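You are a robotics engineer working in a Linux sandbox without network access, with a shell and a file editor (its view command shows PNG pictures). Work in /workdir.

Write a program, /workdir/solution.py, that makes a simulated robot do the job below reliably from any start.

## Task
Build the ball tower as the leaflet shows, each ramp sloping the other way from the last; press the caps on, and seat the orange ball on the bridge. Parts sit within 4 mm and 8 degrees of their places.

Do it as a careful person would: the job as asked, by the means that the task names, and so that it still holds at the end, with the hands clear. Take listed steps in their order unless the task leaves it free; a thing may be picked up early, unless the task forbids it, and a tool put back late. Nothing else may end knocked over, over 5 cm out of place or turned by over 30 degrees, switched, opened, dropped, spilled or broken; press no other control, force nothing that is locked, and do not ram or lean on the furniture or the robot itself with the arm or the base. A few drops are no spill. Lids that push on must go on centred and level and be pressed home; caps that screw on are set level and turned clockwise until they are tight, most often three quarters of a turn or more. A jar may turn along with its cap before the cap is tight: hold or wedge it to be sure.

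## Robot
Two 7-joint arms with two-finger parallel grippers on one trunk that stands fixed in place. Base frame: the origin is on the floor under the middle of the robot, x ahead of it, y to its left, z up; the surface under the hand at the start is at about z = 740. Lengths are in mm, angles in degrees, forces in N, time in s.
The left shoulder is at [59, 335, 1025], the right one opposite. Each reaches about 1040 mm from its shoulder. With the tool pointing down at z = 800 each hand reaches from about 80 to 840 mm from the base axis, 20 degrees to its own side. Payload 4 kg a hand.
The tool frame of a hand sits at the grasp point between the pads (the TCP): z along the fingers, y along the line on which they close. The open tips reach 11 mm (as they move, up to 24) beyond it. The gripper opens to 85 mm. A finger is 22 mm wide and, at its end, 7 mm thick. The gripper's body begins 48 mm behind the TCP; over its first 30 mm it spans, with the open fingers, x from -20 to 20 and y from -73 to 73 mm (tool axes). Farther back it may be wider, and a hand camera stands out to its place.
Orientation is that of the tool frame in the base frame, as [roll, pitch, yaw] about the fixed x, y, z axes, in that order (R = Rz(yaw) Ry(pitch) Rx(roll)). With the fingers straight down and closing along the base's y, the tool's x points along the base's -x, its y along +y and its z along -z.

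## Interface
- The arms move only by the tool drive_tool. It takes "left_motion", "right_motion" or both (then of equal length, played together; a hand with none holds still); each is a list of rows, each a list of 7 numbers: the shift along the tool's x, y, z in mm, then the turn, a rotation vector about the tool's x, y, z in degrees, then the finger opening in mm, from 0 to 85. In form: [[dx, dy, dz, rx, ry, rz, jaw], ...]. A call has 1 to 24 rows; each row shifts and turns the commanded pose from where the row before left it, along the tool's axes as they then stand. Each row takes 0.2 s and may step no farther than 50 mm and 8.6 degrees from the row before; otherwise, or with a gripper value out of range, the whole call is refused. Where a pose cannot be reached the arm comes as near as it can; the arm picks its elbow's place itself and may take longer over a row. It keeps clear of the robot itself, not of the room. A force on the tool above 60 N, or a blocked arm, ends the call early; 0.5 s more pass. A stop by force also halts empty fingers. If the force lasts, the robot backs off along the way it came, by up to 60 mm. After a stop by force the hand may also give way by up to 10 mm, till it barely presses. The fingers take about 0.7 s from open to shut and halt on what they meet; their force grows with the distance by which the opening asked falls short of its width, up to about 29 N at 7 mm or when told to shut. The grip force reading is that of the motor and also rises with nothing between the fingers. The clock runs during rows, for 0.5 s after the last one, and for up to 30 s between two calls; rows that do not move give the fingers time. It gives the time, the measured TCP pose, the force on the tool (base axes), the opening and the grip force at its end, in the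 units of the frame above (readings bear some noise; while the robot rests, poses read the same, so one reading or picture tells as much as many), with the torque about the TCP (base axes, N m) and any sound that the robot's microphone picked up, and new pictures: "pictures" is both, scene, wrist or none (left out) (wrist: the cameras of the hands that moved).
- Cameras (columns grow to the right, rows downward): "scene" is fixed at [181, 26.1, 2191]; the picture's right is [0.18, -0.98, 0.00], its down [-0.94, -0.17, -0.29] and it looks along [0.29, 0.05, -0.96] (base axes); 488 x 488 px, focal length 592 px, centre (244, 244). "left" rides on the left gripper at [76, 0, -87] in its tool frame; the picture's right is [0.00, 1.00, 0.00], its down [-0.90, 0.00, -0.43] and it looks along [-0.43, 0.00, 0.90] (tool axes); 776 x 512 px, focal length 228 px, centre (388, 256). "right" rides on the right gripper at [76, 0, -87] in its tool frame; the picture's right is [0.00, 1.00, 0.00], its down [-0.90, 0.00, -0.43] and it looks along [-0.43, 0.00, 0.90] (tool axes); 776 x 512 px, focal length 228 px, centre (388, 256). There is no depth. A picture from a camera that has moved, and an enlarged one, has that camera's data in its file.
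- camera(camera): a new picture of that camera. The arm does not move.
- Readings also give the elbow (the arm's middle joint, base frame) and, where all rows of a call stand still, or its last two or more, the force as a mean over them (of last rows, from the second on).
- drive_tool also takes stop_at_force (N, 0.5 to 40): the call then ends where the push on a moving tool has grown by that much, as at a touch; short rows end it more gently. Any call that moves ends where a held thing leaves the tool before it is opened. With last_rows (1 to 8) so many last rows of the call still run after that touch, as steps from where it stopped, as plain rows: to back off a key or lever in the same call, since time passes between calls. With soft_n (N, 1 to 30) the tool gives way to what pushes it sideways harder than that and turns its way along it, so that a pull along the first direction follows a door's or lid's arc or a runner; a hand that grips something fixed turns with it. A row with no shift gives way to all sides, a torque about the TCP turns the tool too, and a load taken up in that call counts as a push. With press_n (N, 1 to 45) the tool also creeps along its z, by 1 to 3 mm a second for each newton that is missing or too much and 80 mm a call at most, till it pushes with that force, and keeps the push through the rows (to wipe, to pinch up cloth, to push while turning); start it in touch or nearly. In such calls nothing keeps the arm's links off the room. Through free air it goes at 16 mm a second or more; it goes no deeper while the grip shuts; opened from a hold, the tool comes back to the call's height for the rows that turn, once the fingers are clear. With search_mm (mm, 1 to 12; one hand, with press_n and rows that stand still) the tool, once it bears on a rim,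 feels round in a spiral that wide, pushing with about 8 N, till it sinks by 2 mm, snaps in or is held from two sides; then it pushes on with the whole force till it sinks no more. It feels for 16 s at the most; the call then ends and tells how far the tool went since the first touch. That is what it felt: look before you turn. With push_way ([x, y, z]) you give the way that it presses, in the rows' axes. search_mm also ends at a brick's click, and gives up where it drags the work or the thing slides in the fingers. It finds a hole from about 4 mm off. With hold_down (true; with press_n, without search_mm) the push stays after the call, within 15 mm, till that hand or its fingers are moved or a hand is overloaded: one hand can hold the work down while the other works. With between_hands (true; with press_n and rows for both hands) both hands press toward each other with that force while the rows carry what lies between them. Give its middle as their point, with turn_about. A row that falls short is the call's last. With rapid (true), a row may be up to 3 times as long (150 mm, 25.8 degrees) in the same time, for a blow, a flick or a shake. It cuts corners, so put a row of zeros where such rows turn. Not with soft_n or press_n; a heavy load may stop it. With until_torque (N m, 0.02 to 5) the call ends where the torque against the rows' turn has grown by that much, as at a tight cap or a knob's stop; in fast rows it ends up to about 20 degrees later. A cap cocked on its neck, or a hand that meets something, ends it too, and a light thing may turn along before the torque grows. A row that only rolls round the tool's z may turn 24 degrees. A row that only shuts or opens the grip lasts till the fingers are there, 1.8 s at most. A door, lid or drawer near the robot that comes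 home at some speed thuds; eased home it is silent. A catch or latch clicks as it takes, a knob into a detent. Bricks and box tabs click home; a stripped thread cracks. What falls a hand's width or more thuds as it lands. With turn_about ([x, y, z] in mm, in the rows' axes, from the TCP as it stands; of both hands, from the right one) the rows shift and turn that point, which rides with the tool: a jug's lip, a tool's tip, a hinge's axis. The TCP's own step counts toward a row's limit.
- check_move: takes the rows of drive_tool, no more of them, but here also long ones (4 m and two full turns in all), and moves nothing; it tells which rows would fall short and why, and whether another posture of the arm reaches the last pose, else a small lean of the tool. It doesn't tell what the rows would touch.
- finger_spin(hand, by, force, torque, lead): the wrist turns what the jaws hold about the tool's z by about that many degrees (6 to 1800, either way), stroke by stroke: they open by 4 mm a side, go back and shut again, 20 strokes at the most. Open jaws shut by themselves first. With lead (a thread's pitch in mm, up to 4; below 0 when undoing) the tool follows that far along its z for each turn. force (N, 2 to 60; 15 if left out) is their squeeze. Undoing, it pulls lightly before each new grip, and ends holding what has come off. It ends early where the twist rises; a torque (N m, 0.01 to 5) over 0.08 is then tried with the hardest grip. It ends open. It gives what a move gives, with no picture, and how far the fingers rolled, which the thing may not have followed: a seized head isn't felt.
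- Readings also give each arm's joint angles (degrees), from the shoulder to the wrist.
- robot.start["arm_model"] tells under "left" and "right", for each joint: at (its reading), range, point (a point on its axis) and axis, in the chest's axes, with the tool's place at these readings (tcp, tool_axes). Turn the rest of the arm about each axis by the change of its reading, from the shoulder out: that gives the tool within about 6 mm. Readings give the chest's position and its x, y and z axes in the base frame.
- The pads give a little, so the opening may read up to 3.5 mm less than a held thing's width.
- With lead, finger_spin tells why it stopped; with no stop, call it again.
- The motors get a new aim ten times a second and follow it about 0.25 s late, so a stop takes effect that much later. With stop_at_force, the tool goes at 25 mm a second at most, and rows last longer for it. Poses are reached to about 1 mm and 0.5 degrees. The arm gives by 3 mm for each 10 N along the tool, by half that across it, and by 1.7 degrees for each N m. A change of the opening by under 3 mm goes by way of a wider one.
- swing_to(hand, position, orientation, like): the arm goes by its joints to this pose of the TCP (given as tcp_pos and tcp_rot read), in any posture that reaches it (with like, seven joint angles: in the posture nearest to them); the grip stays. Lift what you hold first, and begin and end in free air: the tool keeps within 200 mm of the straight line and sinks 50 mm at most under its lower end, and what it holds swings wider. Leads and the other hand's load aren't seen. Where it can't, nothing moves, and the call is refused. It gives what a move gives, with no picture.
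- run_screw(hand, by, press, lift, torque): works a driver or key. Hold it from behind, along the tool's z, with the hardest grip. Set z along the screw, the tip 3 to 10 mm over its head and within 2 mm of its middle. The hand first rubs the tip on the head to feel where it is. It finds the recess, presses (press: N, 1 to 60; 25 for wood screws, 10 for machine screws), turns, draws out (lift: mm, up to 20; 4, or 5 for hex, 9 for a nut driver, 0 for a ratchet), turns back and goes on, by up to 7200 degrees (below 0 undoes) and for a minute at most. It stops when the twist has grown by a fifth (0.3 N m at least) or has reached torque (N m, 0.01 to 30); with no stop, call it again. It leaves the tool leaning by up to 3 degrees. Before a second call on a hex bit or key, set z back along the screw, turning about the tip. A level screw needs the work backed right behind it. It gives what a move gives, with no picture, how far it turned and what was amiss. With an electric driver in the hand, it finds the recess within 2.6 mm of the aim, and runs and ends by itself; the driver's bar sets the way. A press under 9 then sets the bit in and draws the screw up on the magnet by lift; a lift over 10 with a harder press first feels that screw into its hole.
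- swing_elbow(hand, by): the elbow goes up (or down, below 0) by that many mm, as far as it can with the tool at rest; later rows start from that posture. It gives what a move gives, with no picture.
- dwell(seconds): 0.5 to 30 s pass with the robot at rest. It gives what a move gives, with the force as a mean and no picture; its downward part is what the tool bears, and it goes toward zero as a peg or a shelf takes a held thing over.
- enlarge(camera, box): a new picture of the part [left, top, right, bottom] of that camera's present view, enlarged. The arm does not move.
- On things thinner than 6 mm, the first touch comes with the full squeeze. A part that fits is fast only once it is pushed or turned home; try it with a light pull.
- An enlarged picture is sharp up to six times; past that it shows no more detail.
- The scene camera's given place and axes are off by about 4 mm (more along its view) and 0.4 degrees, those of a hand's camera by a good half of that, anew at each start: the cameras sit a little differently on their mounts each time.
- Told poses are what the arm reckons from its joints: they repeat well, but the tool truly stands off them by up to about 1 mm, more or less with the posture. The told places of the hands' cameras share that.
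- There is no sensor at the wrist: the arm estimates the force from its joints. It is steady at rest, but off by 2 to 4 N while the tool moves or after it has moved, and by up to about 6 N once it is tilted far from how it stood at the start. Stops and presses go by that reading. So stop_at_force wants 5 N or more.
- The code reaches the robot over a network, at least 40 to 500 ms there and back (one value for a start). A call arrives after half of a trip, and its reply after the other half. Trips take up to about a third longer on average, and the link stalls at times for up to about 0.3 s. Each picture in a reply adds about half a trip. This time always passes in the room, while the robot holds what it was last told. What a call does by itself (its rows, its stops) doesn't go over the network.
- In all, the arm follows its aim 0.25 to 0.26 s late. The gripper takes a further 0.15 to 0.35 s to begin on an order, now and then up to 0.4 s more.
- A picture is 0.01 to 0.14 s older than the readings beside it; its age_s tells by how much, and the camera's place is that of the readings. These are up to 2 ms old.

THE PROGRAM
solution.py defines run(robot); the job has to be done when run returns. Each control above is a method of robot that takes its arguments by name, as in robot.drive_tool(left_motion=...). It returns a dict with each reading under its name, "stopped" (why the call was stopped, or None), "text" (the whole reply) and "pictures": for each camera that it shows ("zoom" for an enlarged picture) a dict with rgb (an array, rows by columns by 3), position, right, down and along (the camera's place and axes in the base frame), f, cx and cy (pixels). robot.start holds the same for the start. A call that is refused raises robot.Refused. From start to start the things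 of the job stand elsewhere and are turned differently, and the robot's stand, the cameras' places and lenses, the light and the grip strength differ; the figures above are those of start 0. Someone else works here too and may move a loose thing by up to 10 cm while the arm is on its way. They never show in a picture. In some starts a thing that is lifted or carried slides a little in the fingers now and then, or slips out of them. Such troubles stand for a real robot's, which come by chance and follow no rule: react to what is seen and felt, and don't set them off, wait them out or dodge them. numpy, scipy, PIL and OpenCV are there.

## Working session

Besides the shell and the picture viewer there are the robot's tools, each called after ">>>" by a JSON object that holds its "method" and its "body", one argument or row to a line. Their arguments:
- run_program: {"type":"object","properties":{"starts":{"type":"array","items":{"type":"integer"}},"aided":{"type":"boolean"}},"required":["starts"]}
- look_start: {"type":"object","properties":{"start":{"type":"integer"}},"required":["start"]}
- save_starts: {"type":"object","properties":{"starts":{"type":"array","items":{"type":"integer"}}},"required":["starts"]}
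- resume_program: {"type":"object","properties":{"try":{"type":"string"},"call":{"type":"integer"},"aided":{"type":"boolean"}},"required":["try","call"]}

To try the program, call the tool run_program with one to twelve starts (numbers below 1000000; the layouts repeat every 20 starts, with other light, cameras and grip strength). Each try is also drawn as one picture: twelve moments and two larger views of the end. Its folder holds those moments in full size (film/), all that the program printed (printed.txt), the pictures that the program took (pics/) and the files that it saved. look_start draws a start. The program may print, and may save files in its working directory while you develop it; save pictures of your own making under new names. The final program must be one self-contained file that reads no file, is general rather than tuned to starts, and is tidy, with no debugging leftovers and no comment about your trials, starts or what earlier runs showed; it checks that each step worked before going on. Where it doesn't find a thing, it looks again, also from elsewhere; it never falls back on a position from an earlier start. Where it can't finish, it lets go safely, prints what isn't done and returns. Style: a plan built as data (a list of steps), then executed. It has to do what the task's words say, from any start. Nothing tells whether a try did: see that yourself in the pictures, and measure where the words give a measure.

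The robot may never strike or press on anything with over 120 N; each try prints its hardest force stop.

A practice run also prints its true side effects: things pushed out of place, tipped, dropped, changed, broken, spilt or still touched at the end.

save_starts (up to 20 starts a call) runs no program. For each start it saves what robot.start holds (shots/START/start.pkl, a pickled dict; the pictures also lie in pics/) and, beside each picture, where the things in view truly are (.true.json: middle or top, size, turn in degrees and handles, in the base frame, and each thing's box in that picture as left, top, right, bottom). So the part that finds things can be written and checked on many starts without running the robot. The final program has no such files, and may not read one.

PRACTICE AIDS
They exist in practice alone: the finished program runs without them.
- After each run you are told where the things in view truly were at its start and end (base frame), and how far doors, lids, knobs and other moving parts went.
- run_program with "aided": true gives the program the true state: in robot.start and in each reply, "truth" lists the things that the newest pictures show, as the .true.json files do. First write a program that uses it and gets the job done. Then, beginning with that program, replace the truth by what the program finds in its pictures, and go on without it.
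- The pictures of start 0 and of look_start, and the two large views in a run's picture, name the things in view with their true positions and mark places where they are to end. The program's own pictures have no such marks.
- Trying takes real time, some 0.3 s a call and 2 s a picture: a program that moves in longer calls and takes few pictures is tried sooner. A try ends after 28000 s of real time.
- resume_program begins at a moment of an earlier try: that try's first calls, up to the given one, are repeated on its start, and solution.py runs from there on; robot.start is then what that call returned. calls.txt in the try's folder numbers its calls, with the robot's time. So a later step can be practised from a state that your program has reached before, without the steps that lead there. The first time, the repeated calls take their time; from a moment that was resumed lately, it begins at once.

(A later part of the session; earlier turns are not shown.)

View /workdir/v/a.png

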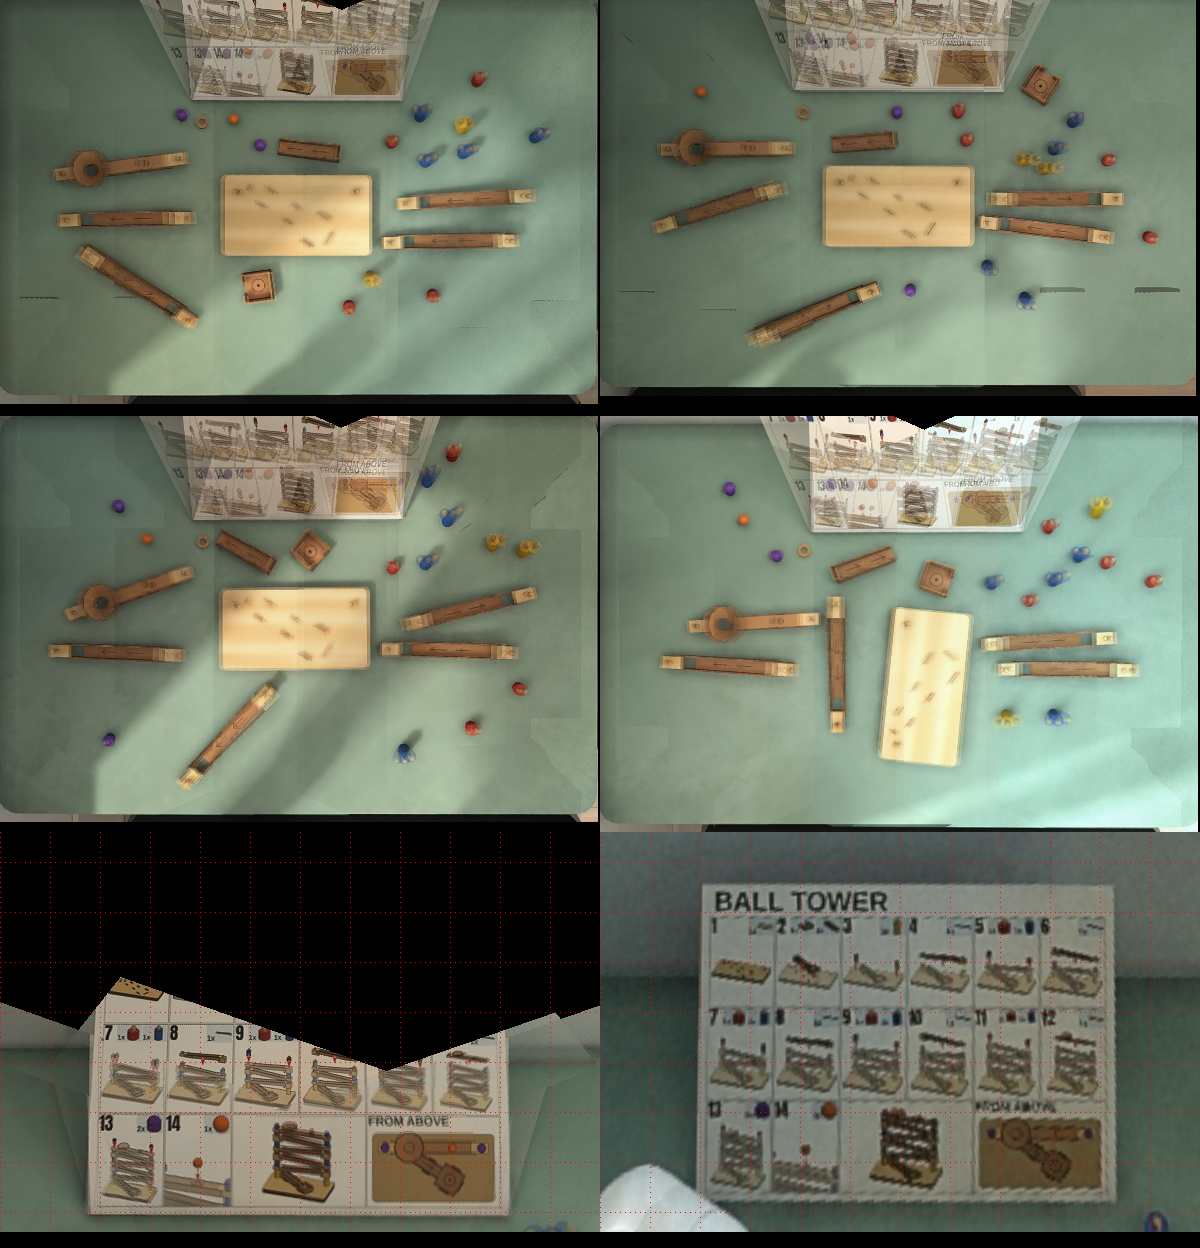

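```bash
cd /workdir; ls; wc -l src/*.py dev/*.py; cat src/10_math.py src/20_shape.py src/30_parts.py
```

```text
dev
pics
runs
shots
solution.py
src
start0
v
   91 src/10_math.py
  108 src/20_shape.py
  255 src/30_parts.py
  220 src/40_fit.py
   37 src/50_find.py
  168 src/60_arm.py
  110 src/70_plan.py
   27 dev/collect.py
   24 dev/e1.py
   34 dev/e2.py
   26 dev/e3.py
   29 dev/e4.py
   42 dev/e5.py
   18 dev/g1.py
    8 dev/g2.py
  138 dev/geo.py
   16 dev/lib.py
   16 dev/rect.py
   15 dev/sheet.py
   19 dev/t1.py
   13 dev/t2.py
   25 dev/t3.py
   25 dev/t4.py
   13 dev/t5.py
    5 dev/t6.py
   12 dev/t7.py
   23 dev/t8.py
   75 dev/xlib.py
    9 dev/zs.py
 1601 total
"""Builds the ball tower of the leaflet with a two-armed robot.

The hand cameras find the parts: a colour search gives rough places, and the edges of each
part's solid model are then fitted to enlarged pictures. The job is a list of steps (PLAN),
each of which fetches one part, measures it in the fingers, sets it on its seat and checks it.
Lengths are in mm and angles in degrees; a pose is a 4 x 4 matrix in the robot's base frame.
"""
import itertools
from dataclasses import dataclass
from functools import cache, cached_property

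import cv2
import numpy as np
from scipy import ndimage
from scipy.optimize import least_squares
from scipy.spatial import ConvexHull
from scipy.spatial.transform import Rotation

HANDS = ("left", "right")
UP = np.array([0.0, 0.0, 1.0])


# ---------------------------------------------------------------- poses

def pose(position=(0, 0, 0), rotation=None):
    matrix = np.eye(4)
    matrix[:3, 3] = position
    if rotation is not None:
        matrix[:3, :3] = rotation
    return matrix


def turn(axis, angle):
    return pose(rotation=Rotation.from_euler(axis, angle, degrees=True).as_matrix())


def shift(x=0.0, y=0.0, z=0.0):
    return pose((x, y, z))


def upright(x, y, z, yaw=0.0):
    return shift(x, y, z) @ turn("z", yaw)


def nudge(step):
    """The pose for a shift (three numbers) and a rotation vector (three more)."""
    return pose(step[:3], Rotation.from_rotvec(np.asarray(step[3:], float), degrees=True).as_matrix())


def step_of(matrix):
    return np.r_[matrix[:3, 3], Rotation.from_matrix(matrix[:3, :3]).as_rotvec(degrees=True)]


def inverse(matrix):
    return pose(-matrix[:3, :3].T @ matrix[:3, 3], matrix[:3, :3].T)


def apply(matrix, points):
    return np.asarray(points, float) @ matrix[:3, :3].T + matrix[:3, 3]


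def yaw_of(matrix):
    return float(np.degrees(np.arctan2(matrix[1, 0], matrix[0, 0])))


def lean_of(matrix):
    return float(np.degrees(np.arccos(np.clip(matrix[2, 2], -1, 1))))


def wrap(angle):
    return (angle + 180.0) % 360.0 - 180.0


def norm(vectors):
    return np.linalg.norm(vectors, axis=-1)


def apart(a, b):
    """The level distance between two poses."""
    return float(norm(a[:2, 3] - b[:2, 3]))


def circle(radius, count, z=0.0, centre=(0.0, 0.0), start=0.0):
    angles = np.radians(start) + np.arange(count) * 2 * np.pi / count
    return np.c_[centre[0] + radius * np.cos(angles), centre[1] + radius * np.sin(angles), np.full(count, z)]


def corners(xs, ys, zs):
    return np.array(list(itertools.product(xs, ys, zs)), float)


# ---------------------------------------------------------------- solid models

class Shape:
    """A part as convex solids, with the edges that a camera can see on it."""

    def __init__(self, spacing):
        self.spacing = spacing
        self.solids = []
        self.faces = []
        self.lathes = []
        self.balls = []
        self.points = np.zeros((0, 3))
        self.tangents = np.zeros((0, 3))

    def _edge_points(self, points, tangents):
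        self.points = np.vstack([self.points, points])
        self.tangents = np.vstack([self.tangents, tangents])

    def line(self, *path):
        path = np.array(path, float)
        for a, b in zip(path, path[1:]):
            count = int(norm(b - a) / self.spacing + 0.73) or 1
            along = (np.arange(count)[:, None] + 0.5) / count
            self._edge_points(a + along * (b - a), np.tile((b - a) / norm(b - a), (count, 1)))

    def ring(self, radius, z, centre=(0.0, 0.0)):
        count = max(int(2 * np.pi * radius / self.spacing + 0.73), 10)
        self._edge_points(circle(radius, count, z, centre), circle(1.0, count, start=90))

    def solid(self, points, edges=True):
        points = np.array(points, float)
        planes = ConvexHull(points).equations
        faces = planes[~np.tril(planes[:, :3] @ planes[:, :3].T > 0.99999, -1).any(1)]
        self.solids.append(points)
        self.faces.append(faces)
        if edges:
            on_face = np.abs(points @ faces[:, :3].T + faces[:, 3]) < 0.01
            for a, b in itertools.combinations(range(len(points)), 2):
                if (on_face[a] & on_face[b]).sum() > 1:
                    self.line(points[a], points[b])

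    def box(self, xs, ys, zs, edges=True):
        self.solid(corners(xs, ys, zs), edges)

    def plate(self, outline, ys, edges=True):
        """An outline in x and z, drawn out along y."""
        self.solid([(x, y, z) for x, z in outline for y in ys], edges)

    def lathe(self, profile, centre=(0.0, 0.0), rings=()):
        """A round body from (radius, height) pairs; rings picks the pairs that are sharp edges."""
        self.solid(np.vstack([circle(r, 16, z, centre) for r, z in profile]), edges=False)
        self.lathes.append((np.array(centre, float), np.array(profile, float)))
        for index in rings:
            self.ring(*profile[index], centre)

    def ball(self, radius, centre):
        centre = np.array(centre, float)
        levels = np.radians(np.arange(-75, 76, 30))
        self.solid(centre + np.vstack([circle(radius * np.cos(a), 10, radius * np.sin(a)) for a in levels]), False)
        self.balls.append((centre, radius))

    def _contours(self, eye):
        """Where the round bodies turn away from the eye."""
        for centre, profile in self.lathes:
            reach = max(norm(eye[:2] - centre), 1e-6)
            bearing = np.arctan2(*(eye[:2] - centre)[::-1])
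            for (r0, z0), (r1, z1) in zip(profile, profile[1:]):
                cosine = (r0 + (r0 - r1) / (z1 - z0) * (z0 - eye[2])) / reach
                if abs(cosine) >= 1:
                    continue
                count = int((z1 - z0) / self.spacing + 0.73) or 1
                along = (np.arange(count)[:, None] + 0.5) / count
                for angle in bearing + np.arccos(cosine) * np.array([-1, 1]):
                    out = np.array([np.cos(angle), np.sin(angle)])
                    a, b = np.r_[centre + r0 * out, z0], np.r_[centre + r1 * out, z1]
                    yield a + along * (b - a), np.tile((b - a) / norm(b - a), (count, 1))
        for centre, radius in self.balls:
            sight = eye - centre
            axes = Rotation.align_vectors([sight], [UP])[0].as_matrix()
            sine = radius / norm(sight)
            rim = circle(radius * np.sqrt(1 - sine ** 2), 40, radius * sine)
            yield centre + rim @ axes.T, circle(1.0, 40, start=90) @ axes.T

    def edges(self, eye):
        points, tangents = zip((self.points, self.tangents), *self._contours(eye))
        return np.vstack(points), np.vstack(tangents)

    def hides(self, points, eye):
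        """Which of the points lie behind a solid, seen from the eye."""
        hidden = np.zeros(len(points), bool)
        for faces in self.faces:
            at_point = points @ faces[:, :3].T + faces[:, 3] + 0.08
            rate = faces[:, :3] @ eye + faces[:, 3] + 0.08 - at_point
            crossing = -at_point / np.where(np.abs(rate) < 1e-9, 1e-9, rate)
            enter = np.where(rate < 0, crossing, 0).max(1).clip(0)
            leave = np.where(rate >= 0, crossing, 1).min(1).clip(max=1)
            hidden |= enter < leave
        return hidden

    def distance(self, points):
        """About how far each point is from the solids, and never more than it truly is."""
        return np.min([(points @ faces[:, :3].T + faces[:, 3]).max(1) for faces in self.faces], axis=0)

    @property
    def vertices(self):
        return np.vstack(self.solids)


# ---------------------------------------------------------------- the parts of the kit

PEG_SPAN, PEG_HEIGHT = 115.0, 10.0
PEG_ROW = upright(0, 45, 20)
GUIDES = upright(-13, 4.34, 20, -32)


def add_peg(shape, x, y, z):
    shape.lathe([(5, z), (5, z + 6.5), (3, z + PEG_HEIGHT)], (x, y), rings=(0, 2))


def add_arrow(shape, tail, head, floor, barb):
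    """A printed arrow that points along -x on a floor given by two (x, z) points."""
    def on_floor(x, y):
        return x, y, np.interp(x, *zip(*floor)) + 0.15

    for edge in (-0.5, 0.5):
        shape.line(on_floor(tail, edge), on_floor(head + 2, edge))
        for side in (-1, 1):
            shape.line(on_floor(head + 1.4 * edge, 0), on_floor(head + barb[0] + 1.4 * edge, side * barb[1]))


def base_shape():
    shape = Shape(5.0)
    quarters = zip(((135, 67), (-135, 67), (-135, -67), (135, -67)), range(0, 360, 90))
    outline = np.vstack([circle(10, 16, 0, centre, start)[:5] for centre, start in quarters])
    shape.solid(np.vstack([outline, outline + 20 * UP]), edges=False)
    shape.line(*outline + 20 * UP, outline[0] + 20 * UP)
    for end in (-1, 1):
        add_peg(shape, *apply(PEG_ROW, (end * PEG_SPAN, 0, 0)))
    ridges = [(x, side * y, 90 - side * 90, half) for x, y, half in ((-56.8, 16.55, 10), (3.2, 16.55, 10), (60.4, 30, 13))
              for side in (-1, 1)] + [(-92.9, 0, 90, 6), (89.95, 0, -90, 13)]
    for x, y, yaw, half in ridges:
        wedge = [(along, across, z) for along in (-half, half) for across, z in ((-1.5, 0), (1.5, 0), (1.5, 5), (-1.5, 2))]
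        shape.solid(apply(GUIDES @ upright(x, y, 0, yaw), wedge))
    return shape


def add_end_blocks(shape, heights):
    for xs, x, height in zip(((-130, -90), (90, 130)), (-PEG_SPAN, PEG_SPAN), heights):
        shape.box(xs, (-11.5, 11.5), (0, height))
        add_peg(shape, x, 0, height)


def ramp_shape():
    shape = Shape(3.5)
    add_end_blocks(shape, (14, 28))
    top = [(-102, 14), (-66, 14), (92, 28), (102, 28)]
    for side in (-1, 1):
        ys = (11.5 * side, 14.5 * side)
        for a, b in zip(top, top[1:]):
            shape.plate([a, b, (b[0], b[1] - 14), (a[0], a[1] - 14)], ys, edges=False)
        for y, drop in ((ys[0], 0), (ys[1], 0), (ys[1], 14)):
            shape.line(*[(x, y, z - drop) for x, z in top])
        for x, z in (top[0], top[-1]):
            shape.line((x, ys[0], z), (x, ys[1], z), (x, ys[1], z - 14))
    floor = [(-66, 3), (90, 18)]
    shape.plate(floor + [(90, 15), (-66, 0)], (-11.5, 11.5))
    for tail, head in ((52, 20.7), (0, -30)):
        add_arrow(shape, tail, head, floor, (8.2, 6.3))
    return shape


def bridge_shape():
    shape = Shape(3.5)
    add_end_blocks(shape, (14, 14))
    for side in (-1, 1):
        shape.box((-102, 102), (11.5 * side, 14.5 * side), (0, 14))
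    shape.box((-45, 90), (-11.5, 11.5), (11, 14), edges=False)
    shape.lathe([(12.5, 14), (12.5, 17)], (45, 0), rings=(0, 1))
    shape.ring(6.6, 17, (45, 0))
    rims = [circle(radius, 10, z, (-58, 0)) for radius, z in ((34, 32.7), (36, 30), (12.7, 15.5))]
    for i in range(10):
        shape.solid([rim[j] for rim in rims for j in (i - 1, i)], edges=False)
    for rim in rims:
        shape.line(*rim, rim[0])
    return shape


def runout_shape():
    shape = Shape(3.0)
    for side in (-1, 1):
        shape.plate([(-61, 0), (-61, 16.8), (61, 28), (61, 0)], (11.5 * side, 14.5 * side))
    shape.box((58, 61), (-11.5, 11.5), (0, 28))
    floor = [(-61, 6), (58, 17.5)]
    shape.plate(floor + [(58, 0), (-61, 0)], (-11.5, 11.5))
    for tail, head in ((39, 8.1), (-14, -43.5)):
        add_arrow(shape, tail, head, floor, (8.6, 5.7))
    return shape


def catch_shape():
    shape = Shape(2.5)
    shape.box((-28, 28), (-28, 28), (0, 4), edges=False)
    shape.box((25, 28), (-28, 28), (0, 18), edges=False)
    for side in (-1, 1):
        shape.box((-28, 28), (25 * side, 28 * side), (0, 18), edges=False)
        shape.box((-28, -25), (11.5 * side, 28 * side), (0, 18), edges=False)
    half = [(28, 28), (-28, 28), (-28, 11.5), (-25, 11.5), (-25, 25), (25, 25)]
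    outline = half + [(x, -y) for x, y in half[::-1]]
    shape.line(*[(x, y, 18) for x, y in outline + outline[:1]])
    shape.line(*[(28 * x, 28 * y, 0) for x, y in ((1, 1), (-1, 1), (-1, -1), (1, -1), (1, 1))])
    shape.line((-28, -11.5, 4), (-28, 11.5, 4))
    for x, y in outline:
        shape.line((x, y, 4), (x, y, 18))
    for radius in (2.8, 12.2, 13.4):
        shape.ring(radius, 4.15)
    return shape


def pillar_shape(height):
    shape = Shape(1.5)
    shape.lathe([(11.5, 0), (11.5, height - 0.5), (11, height)], rings=(0, 1))
    add_peg(shape, 0, 0, height)
    return shape


def cap_shape():
    shape = Shape(1.5)
    shape.lathe([(10.5, 0), (10.5, 13), (9.1, 15.4), (7.1, 17.7), (4.7, 19.4), (1.9, 20.3)], rings=(0,))
    return shape


def ball_shape():
    shape = Shape(1.5)
    shape.ball(9.4, (0, 0, 9.4))
    return shape


def slab(xs, ys, zs, radius=0.0):
    """An upright box as its middle and half sizes, widened by a radius in x and y."""
    spans = np.array([xs, ys, zs], float)
    return np.r_[spans.mean(1), np.ptp(spans, axis=1) / 2, radius]


def drum(x, y, zs, radius):
    return slab((x, x), (y, y), zs, radius)


def beam_bulk(heights, walls):
    ends = [(slab(xs, (-11.5, 11.5), (0, height)), drum(x, 0, (height, height + PEG_HEIGHT), 5))
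            for xs, x, height in zip(((-130, -90), (90, 130)), (-PEG_SPAN, PEG_SPAN), heights)]
    return [*ends[0], *ends[1]] + [slab(xs, (-14.5, 14.5), (0, top)) for xs, top in walls]


@dataclass
class Kind:
    """A sort of part: how it looks, what room it takes, and where the fingers may hold it."""
    name: str
    shape: Shape
    bulk: list
    width: float = 0.0
    holds: tuple = ()    # (x along the part, height of the fingertips' lowest corner), best first
    colour: str = "wood"
    twins: tuple = (0,)  # turns after which the part looks much the same

    @property
    def round(self):
        return self.colour != "wood"

    @cached_property
    def height(self):
        return self.shape.vertices[:, 2].max()

    @cached_property
    def middle(self):
        return np.array([0, 0, self.bulk[0][2]])

    @cached_property
    def radius(self):
        return norm(self.shape.vertices - self.middle).max()

    @cached_property
    def skin(self):
        """Points spread over the outside of the part's bulk."""
        points = []
        for box in self.bulk:
            spans = [np.linspace(c - h, c + h, int(np.ceil(h / 6)) + 1) for c, h in zip(box[:2], box[3:5])]
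            rim = circle(box[6], 8 if box[6] else 1)
            points += [corner + rim for corner in corners(*spans, (box[2] - box[5], box[2] + box[5]))]
        return np.vstack(points)


def pillar(colour, height, holds):
    bulk = [drum(0, 0, (0, height), 11.5), drum(0, 0, (height, height + PEG_HEIGHT), 5)]
    return Kind(f"{colour} pillar", pillar_shape(height), bulk, 23, holds, colour)


BASE = Kind("base", base_shape(), [slab((-135, 135), (-67, 67), (0, 20), 10)]
            + [drum(x, 45, (20, 30), 5) for x in (-PEG_SPAN, PEG_SPAN)], twins=(0, 180))
CATCH = Kind("catch pad", catch_shape(), [slab((-28, 28), (-28, 28), (0, 18))], 56, ((0, 7.5),), twins=(0, 90, 180, 270))
RUNOUT = Kind("run-out", runout_shape(), [slab((-61, 61), (-14.5, 14.5), (0, 23)), slab((0, 61), (-14.5, 14.5), (0, 28))],
              29, ((4, 8), (25, 12), (-20, 8)), twins=(0, 180))
RAMP = Kind("ramp", ramp_shape(), beam_bulk((14, 28), (((-102, -45), 16), ((-45, -15), 18.5), ((-15, 15), 21),
                                                      ((15, 50), 24.5), ((50, 102), 28))),
            29, ((5, 5), (5, 11), (30, 12), (-20, 7)), twins=(0, 180))
BRIDGE = Kind("bridge", bridge_shape(), beam_bulk((14, 14), (((-102, 102), 14),))
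              + [drum(-58, 0, (14, 33), 36), drum(45, 0, (14, 17), 12.5)], 29, ((0, 3), (18, 3)), twins=(0, 180))
YELLOW = pillar("yellow", 38, ((0, 14), (0, 24)))
BLUE = pillar("blue", 30, ((0, 8), (0, 17)))
RED = pillar("red", 16, ((0, 3),))
CAP = Kind("cap", cap_shape(), [drum(0, 0, (0, 20.5), 10.5)], 21, ((0, 2.5),), "purple")
BALL = Kind("ball", ball_shape(), [drum(0, 0, (0, 18.8), 9.4)], 18.8, ((0, 4),), "orange")


@dataclass(eq=False)
class Part:
    kind: Kind
    pose: np.ndarray

    @property
    def middle(self):
        return apply(self.pose, self.kind.middle)


# ---------------------------------------------------------------- the gripper

MOUNT = pose((76, 0, -87), Rotation.from_matrix(np.c_[(0, 1, 0), (-.9025, 0, -.4308), (-.4308, 0, .9025)]).as_matrix())


def fingertip(opening):
    """How far the fingertips reach beyond the tool's point."""
    return 11 + np.sqrt(57.15 ** 2 - (opening / 2 - 5) ** 2) - 43.1


def finger_solids(opening):
    """The fingers and the palm in the tool's frame, as the corners of convex solids."""
    y, z = opening / 2, fingertip(opening)
    outlines = [(11, [(y, z), (y + 7.3, z), (y + 7.3, z - 38), (y, z - 38)]),
                (8, [(y + 7, z - 3), (y + 13, z - 7), (y + 17, z - 38), (y + 7, z - 38)]),
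                (11, [(y + 8, z - 40), (y + 30, z - 42), (70, -62), (70, -92), (y + 8, z - 55)]),
                (20, [(y + 1, z - 38), (y + 16, z - 38), (24, -82), (3, -76)])]
    solids = [np.array([(x, side * across, along) for x in (-half, half) for across, along in outline])
              for half, outline in outlines for side in (-1, 1)]
    return solids + [np.vstack([circle(40, 12, -90), circle(40, 12, -67), corners((-32, 32), (-15, 15), (-60,))])]


@cache
def finger_skin(opening):
    """Points over the outside of the fingers, each with the room that it needs."""
    points = []
    for index, solid in enumerate(finger_solids(opening)[:8]):
        for a, b in itertools.combinations(solid, 2):
            line = np.linspace(a, b, int(norm(b - a) / (7 if index < 4 else 25)) + 2)
            points.append(np.c_[line, np.full(len(line), 0 if index < 4 else 4)])
    points = np.vstack(points)
    return points[np.unique(np.round(points / (4, 4, 6, 1)), axis=0, return_index=True)[1]]


# The palm, the cameras and the wrist as balls: x, y, z and radius.
HAND_BALLS = np.array([(0, 0, -105, 52), (0, 0, -160, 55), (0, 0, -215, 54), (0, 0, -265, 58), (50, 0, -120, 28),
                       (85, 0, -103, 31), (-46, 0, -105, 30), (58, 25, -175, 38), (58, -25, -175, 38)], float)
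WRIST = np.array([0, 0, -309.5])
```

```bash
cd /workdir; cat src/40_fit.py src/50_find.py
```

```text
# ---------------------------------------------------------------- pictures and edge fitting

WHOLE_VIEW = (172, 8, 604, 293)
DIRECTIONS = 12


class Picture:
    """One picture of a hand camera, with the gripper masked out.

    Its tint is the logarithm of red and of blue over green, less that of the table.
    """

    def __init__(self, data, mount, opening, table_tint=(0, 0)):
        axes = Rotation.from_matrix(np.transpose([data["right"], data["down"], data["along"]])).as_matrix()
        self.tool = pose(data["position"], axes) @ inverse(MOUNT)
        self.camera = self.tool @ mount
        self.focal, self.centre = data["f"], np.array([data["cx"], data["cy"]]) - 0.5
        self.rgb = np.asarray(data["rgb"])[..., :3]
        self.size = np.array(self.rgb.shape[1::-1])
        self.logs = np.log(cv2.GaussianBlur(self.rgb.astype(np.float32), (0, 0), 0.8) + 8)
        self.tint = self.logs[..., [0, 2]] - self.logs[..., [1]] - np.float32(table_tint)
        fingers = self.silhouette([apply(self.tool, solid) for solid in finger_solids(opening)])
        self.clear = ~grown(fingers, self.focal / 130)

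    def project(self, points):
        """The pixels of points, and the pixels per mm there (0 behind the camera)."""
        local = apply(inverse(self.camera), points)
        scale = self.focal / local[..., 2].clip(5)
        return self.centre + local[..., :2] * scale[..., None], scale * (local[..., 2] > 5)

    def on_level(self, pixels, z):
        """Where the rays through pixels meet a level plane."""
        slopes = (np.asarray(pixels, float) - self.centre) / self.focal
        rays = np.concatenate([slopes, np.ones_like(slopes[..., :1])], -1) @ self.camera[:3, :3].T
        return self.camera[:3, 3] + rays * (z - self.camera[2, 3]) / rays[..., 2:].clip(max=-0.05)

    def shows(self, points):
        pixels, scale = self.project(points)
        inside = (scale > 0) & np.all((pixels > 3) & (pixels < self.size - 4), axis=-1)
        column, row = np.moveaxis(np.rint(pixels).clip(0, self.size - 1).astype(int), -1, 0)
        return inside & self.clear[row, column]

    def sample(self, image, grid):
        return cv2.remap(image, np.float32(self.project(grid)[0]), None, cv2.INTER_LINEAR)

    def silhouette(self, solids):
        mask = np.zeros(self.rgb.shape[:2], np.uint8)
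        for solid in solids:
            cv2.fillConvexPoly(mask, cv2.convexHull(np.int32(self.project(solid)[0].clip(-3e4, 3e4))), 1)
        return mask > 0

    @cached_property
    def channels(self):
        """Brightness and colour, weighted so that a change of colour counts for more than a shadow."""
        brightness = self.logs.mean(2, keepdims=True)
        return np.dstack([brightness, 1.3 * (self.logs - brightness)])

    @cached_property
    def gradients(self):
        """The strength and the direction of the change at each pixel."""
        dx, dy = (cv2.Sobel(self.channels, cv2.CV_32F, *order, scale=1 / 8) for order in ((1, 0), (0, 1)))
        xx, yy, xy = ((a * b).sum(2) for a, b in ((dx, dx), (dy, dy), (dx, dy)))
        return np.sqrt((xx + yy + np.hypot(xx - yy, 2 * xy)) / 2), np.arctan2(2 * xy, xx - yy) / 2

    @cached_property
    def grain(self):
        return float(np.median(self.gradients[0][self.clear])) + 0.002

    @cached_property
    def edge_distance(self):
        """For each direction, how far each pixel is from an edge that runs that way."""
        strength, angle = self.gradients
        rows, columns = np.indices(strength.shape, np.float32)
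        ridge = strength > 2.5 * self.grain
        for sign in (-1, 1):
            ridge &= strength >= cv2.remap(strength, columns + sign * np.cos(angle), rows + sign * np.sin(angle),
                                           cv2.INTER_LINEAR)
        maps = []
        for direction in np.arange(DIRECTIONS) * np.pi / DIRECTIONS:
            edges = ridge & (np.abs(np.sin(angle - direction)) < 0.3)
            maps.append(cv2.distanceTransform(np.uint8(~edges), cv2.DIST_L2, 3).clip(max=60) * 4)
        return np.uint8(maps)


def grown(mask, pixels):
    return cv2.distanceTransform(np.uint8(~mask), cv2.DIST_L2, 3) <= pixels


class Outline:
    """The edges of some parts as one picture should show them."""

    def __init__(self, picture, parts, others):
        self.picture = picture
        eye = picture.camera[:3, 3]
        points, tangents = [], []
        for part in parts:
            along, way = part.kind.shape.edges(apply(inverse(part.pose), eye))
            points.append(apply(part.pose, along))
            tangents.append(way @ part.pose[:3, :3].T)
        points, tangents = np.vstack(points), np.vstack(tangents)
        seen = picture.shows(points)
        for part in [*parts, *others]:
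            rays = points - eye
            behind = seen & (norm(np.cross(rays, part.middle - eye)) < part.kind.radius * norm(rays))
            back = inverse(part.pose)
            seen[behind] = ~part.kind.shape.hides(apply(back, points[behind]), apply(back, eye))
        self.points = points[seen]
        self.pixels, self.scale = picture.project(self.points)
        along = picture.project(self.points + 0.1 * tangents[seen])[0] - self.pixels
        self.along = along / norm(along).clip(1e-9)[:, None]
        self.normals = self.along[:, ::-1] * (1, -1)
        self.directions = np.rint(np.arctan2(*self.normals.T[::-1]) * DIRECTIONS / np.pi).astype(int) % DIRECTIONS

    def rates(self, frame):
        """How the pixels move as the parts are shifted and turned along each axis of a frame."""
        back = inverse(frame)
        return np.stack([self.picture.project(apply(frame @ nudge(0.01 * unit) @ back, self.points))[0] - self.pixels
                         for unit in np.eye(6)]) / 0.01

    def gaps(self, pixels):
        """How many pixels each point is from an edge of its own direction."""
        places = np.rint(pixels).clip(0, self.picture.size - 1).astype(int)
        return self.picture.edge_distance[self.directions, places[..., 1], places[..., 0]] / 4

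    def offsets(self, reach):
        """How many pixels along its normal each point's edge lies, and how far that can be trusted."""
        steps = np.arange(-reach - 1, reach + 1.1, 0.5)
        lines = self.pixels[:, None] + steps[:, None] * self.normals[:, None]
        profiles = sum(cv2.remap(self.picture.channels, np.float32(lines + aside * self.along[:, None]), None,
                                 cv2.INTER_LINEAR, borderMode=cv2.BORDER_REPLICATE) for aside in range(-2, 3)) / 5
        strength = norm(profiles[:, 2:] - profiles[:, :-2])
        before, here, after = strength[:, :-2], strength[:, 1:-1], strength[:, 2:]
        trust = (here / self.picture.grain - 1.2).clip(0, 5) / 5 * ((here >= before) & (here > after))
        best = np.arange(len(here)), (trust * np.exp(-(steps[2:-2] / reach) ** 2)).argmax(1)
        bend = (before - 2 * here + after)[best].clip(max=-1e-9)
        return steps[2:-2][best[1]] + (0.25 * (before - after)[best] / bend).clip(-0.5, 0.5), trust[best]


def outlines(pictures, parts, others):
    return [outline for outline in (Outline(picture, parts, others) for picture in pictures) if len(outline.points) > 9]


def match(pictures, parts, others=()):
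    """The share of the parts' edges that the pictures show where they should be."""
    gaps = [outline.gaps(outline.pixels) for outline in outlines(pictures, parts, others)]
    return float(np.mean(np.concatenate(gaps) < 1.5)) if gaps else 0.0


def search(views, frame, spread):
    """The shift and turn, within a spread, that lays outlines best on their pictures' edges."""
    random = np.random.default_rng(0)
    rates = [view.rates(frame) for view in views]
    reach = max(np.sqrt(np.mean((rate * spread[:, None, None]) ** 2) * 12) for rate in rates)
    steps, scatter = random.uniform(-1, 1, (1500, 6)) * spread, spread / 6
    steps[0] = 0
    for tolerance in np.geomspace(max(reach / 5, 2.0), 1.5, 5):
        hits = [1 / (1 + (view.gaps(view.pixels + np.tensordot(steps, rate, 1)) / tolerance) ** 2)
                for view, rate in zip(views, rates)]
        scores = np.hstack(hits).mean(1) - 0.01 * norm(steps / spread.clip(1e-6)) ** 2
        best = steps[np.argsort(-scores)[:20]]
        steps = np.vstack([best, np.repeat(best, 25, 0) + random.normal(size=(500, 6)) * scatter])
        scatter = scatter / 2
    return best[0]


def robust_step(rates, offsets, trust, spread, so_far):
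    """A least-squares step that ignores stray edges and keeps to about the spread."""
    step = np.zeros(len(spread))
    for tolerance in (2.0, 1.4, 1.0, 0.8, 0.7, 0.7):
        weights = trust / (1 + ((offsets - rates @ step) / tolerance) ** 2) ** 2 / 1.5 ** 2
        stiffness = (2 / spread.clip(1e-3)) ** 2
        step = np.linalg.solve(rates.T * weights @ rates + np.diag(stiffness),
                               rates.T * weights @ offsets - stiffness * so_far)
    return step


def fit(pictures, parts, spread, others=(), frame=None):
    """Copies of the parts, moved as one to where the pictures show them, and how well they match.

    The spread tells how far they may be off along and about the axes of the frame.
    """
    frame = parts[0].pose if frame is None else frame
    spread, total = np.array(spread, float), np.zeros(6)

    def moved():
        return [Part(part.kind, frame @ nudge(total) @ inverse(frame) @ part.pose) for part in parts]

    for reach in (None, 3, 2, 2):
        views = outlines(pictures, moved(), others)
        if not views:
            return moved(), 0.0
        if reach is None:
            total = search(views, frame, spread)
            continue
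        rates = np.hstack([(view.rates(frame @ nudge(total)) * view.normals).sum(2) for view in views]).T
        offsets, trust = np.hstack([view.offsets(reach) for view in views])
        total = total + robust_step(rates, offsets, trust, spread, total)
    return moved(), match(pictures, moved(), others)


def calibrated(pictures, base):
    """The camera's true place on the hand, from pictures of the base taken from several sides."""
    spread = np.array([4, 4, 4, 0.5, 0.5, 0.5, 10, 10, 0.6, 0, 0, 3] + [0.4, 0.4, 0.2] * len(pictures))
    seen = [fit([picture], [base], (7, 7, 4, 0.3, 0.3, 1.5))[0] for picture in pictures]
    views = [Outline(picture, parts, ()) for picture, parts in zip(pictures, seen)]
    found = [view.offsets(2) for view in views]

    def misfit(guess):
        errors = []
        for view, parts, (offsets, trust), wobble in zip(views, seen, found, guess[12:].reshape(-1, 3)):
            view.picture.camera = shift(*wobble) @ view.picture.tool @ MOUNT @ nudge(guess[:6])
            points = apply(base.pose @ nudge(guess[6:12]) @ inverse(parts[0].pose), view.points)
            moved = ((view.picture.project(points)[0] - view.pixels) * view.normals).sum(1)
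            errors.append((moved - offsets) * np.sqrt(trust))
        return np.concatenate(errors + [2 * guess / spread.clip(1e-3)])

    result = least_squares(misfit, np.zeros(len(spread)), loss="soft_l1", x_scale=spread.clip(1e-3))
    return MOUNT @ nudge(result.x[:6]), base.pose @ nudge(result.x[6:12]), float(np.median(np.abs(result.fun)))


# ---------------------------------------------------------------- finding things on the table

TABLE = 740.0


def level_grid(xs, ys, z=TABLE):
    return corners(xs, ys, [z]).reshape(len(xs), len(ys), 3)


def table_tint(picture):
    """The colour of the table in a picture of the hand's start pose."""
    grid = level_grid(np.arange(330, 750, 8), np.arange(-350, 480, 8))
    tints = picture.sample(picture.tint, grid)[picture.shows(grid)]
    return np.median(tints[tints[:, 0] < np.percentile(tints[:, 0], 60)], axis=0)


def greyness(tint):
    """From 0 for the table and the wood on it to 1 for walls and paper."""
    return (np.minimum(tint[..., 0], tint[..., 1] + 0.1) / 0.1).clip(0, 1)


def table_end(picture, grid):
    """The point at which the table ends along the second axis of a grid."""
    seen = picture.shows(grid)
    profile = ((picture.sample(greyness(picture.tint), grid) - 0.5) * seen).sum(0) / seen.sum(0).clip(1)
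    return grid[0, np.argmin(np.cumsum(profile))]


def find_table(left_picture, right_picture):
    """The table's far x, right y and left y."""
    xs, ys = np.arange(260, 700, 8), np.arange(250, 1000, 4)
    left = table_end(left_picture, level_grid(xs, ys))[1]
    right = table_end(right_picture, level_grid(xs, -ys))[1]
    far = table_end(right_picture, level_grid(np.arange(700, 1200, 4), right + np.arange(30, 300, 8)).swapaxes(0, 1))[0]
    return far, right, left
```

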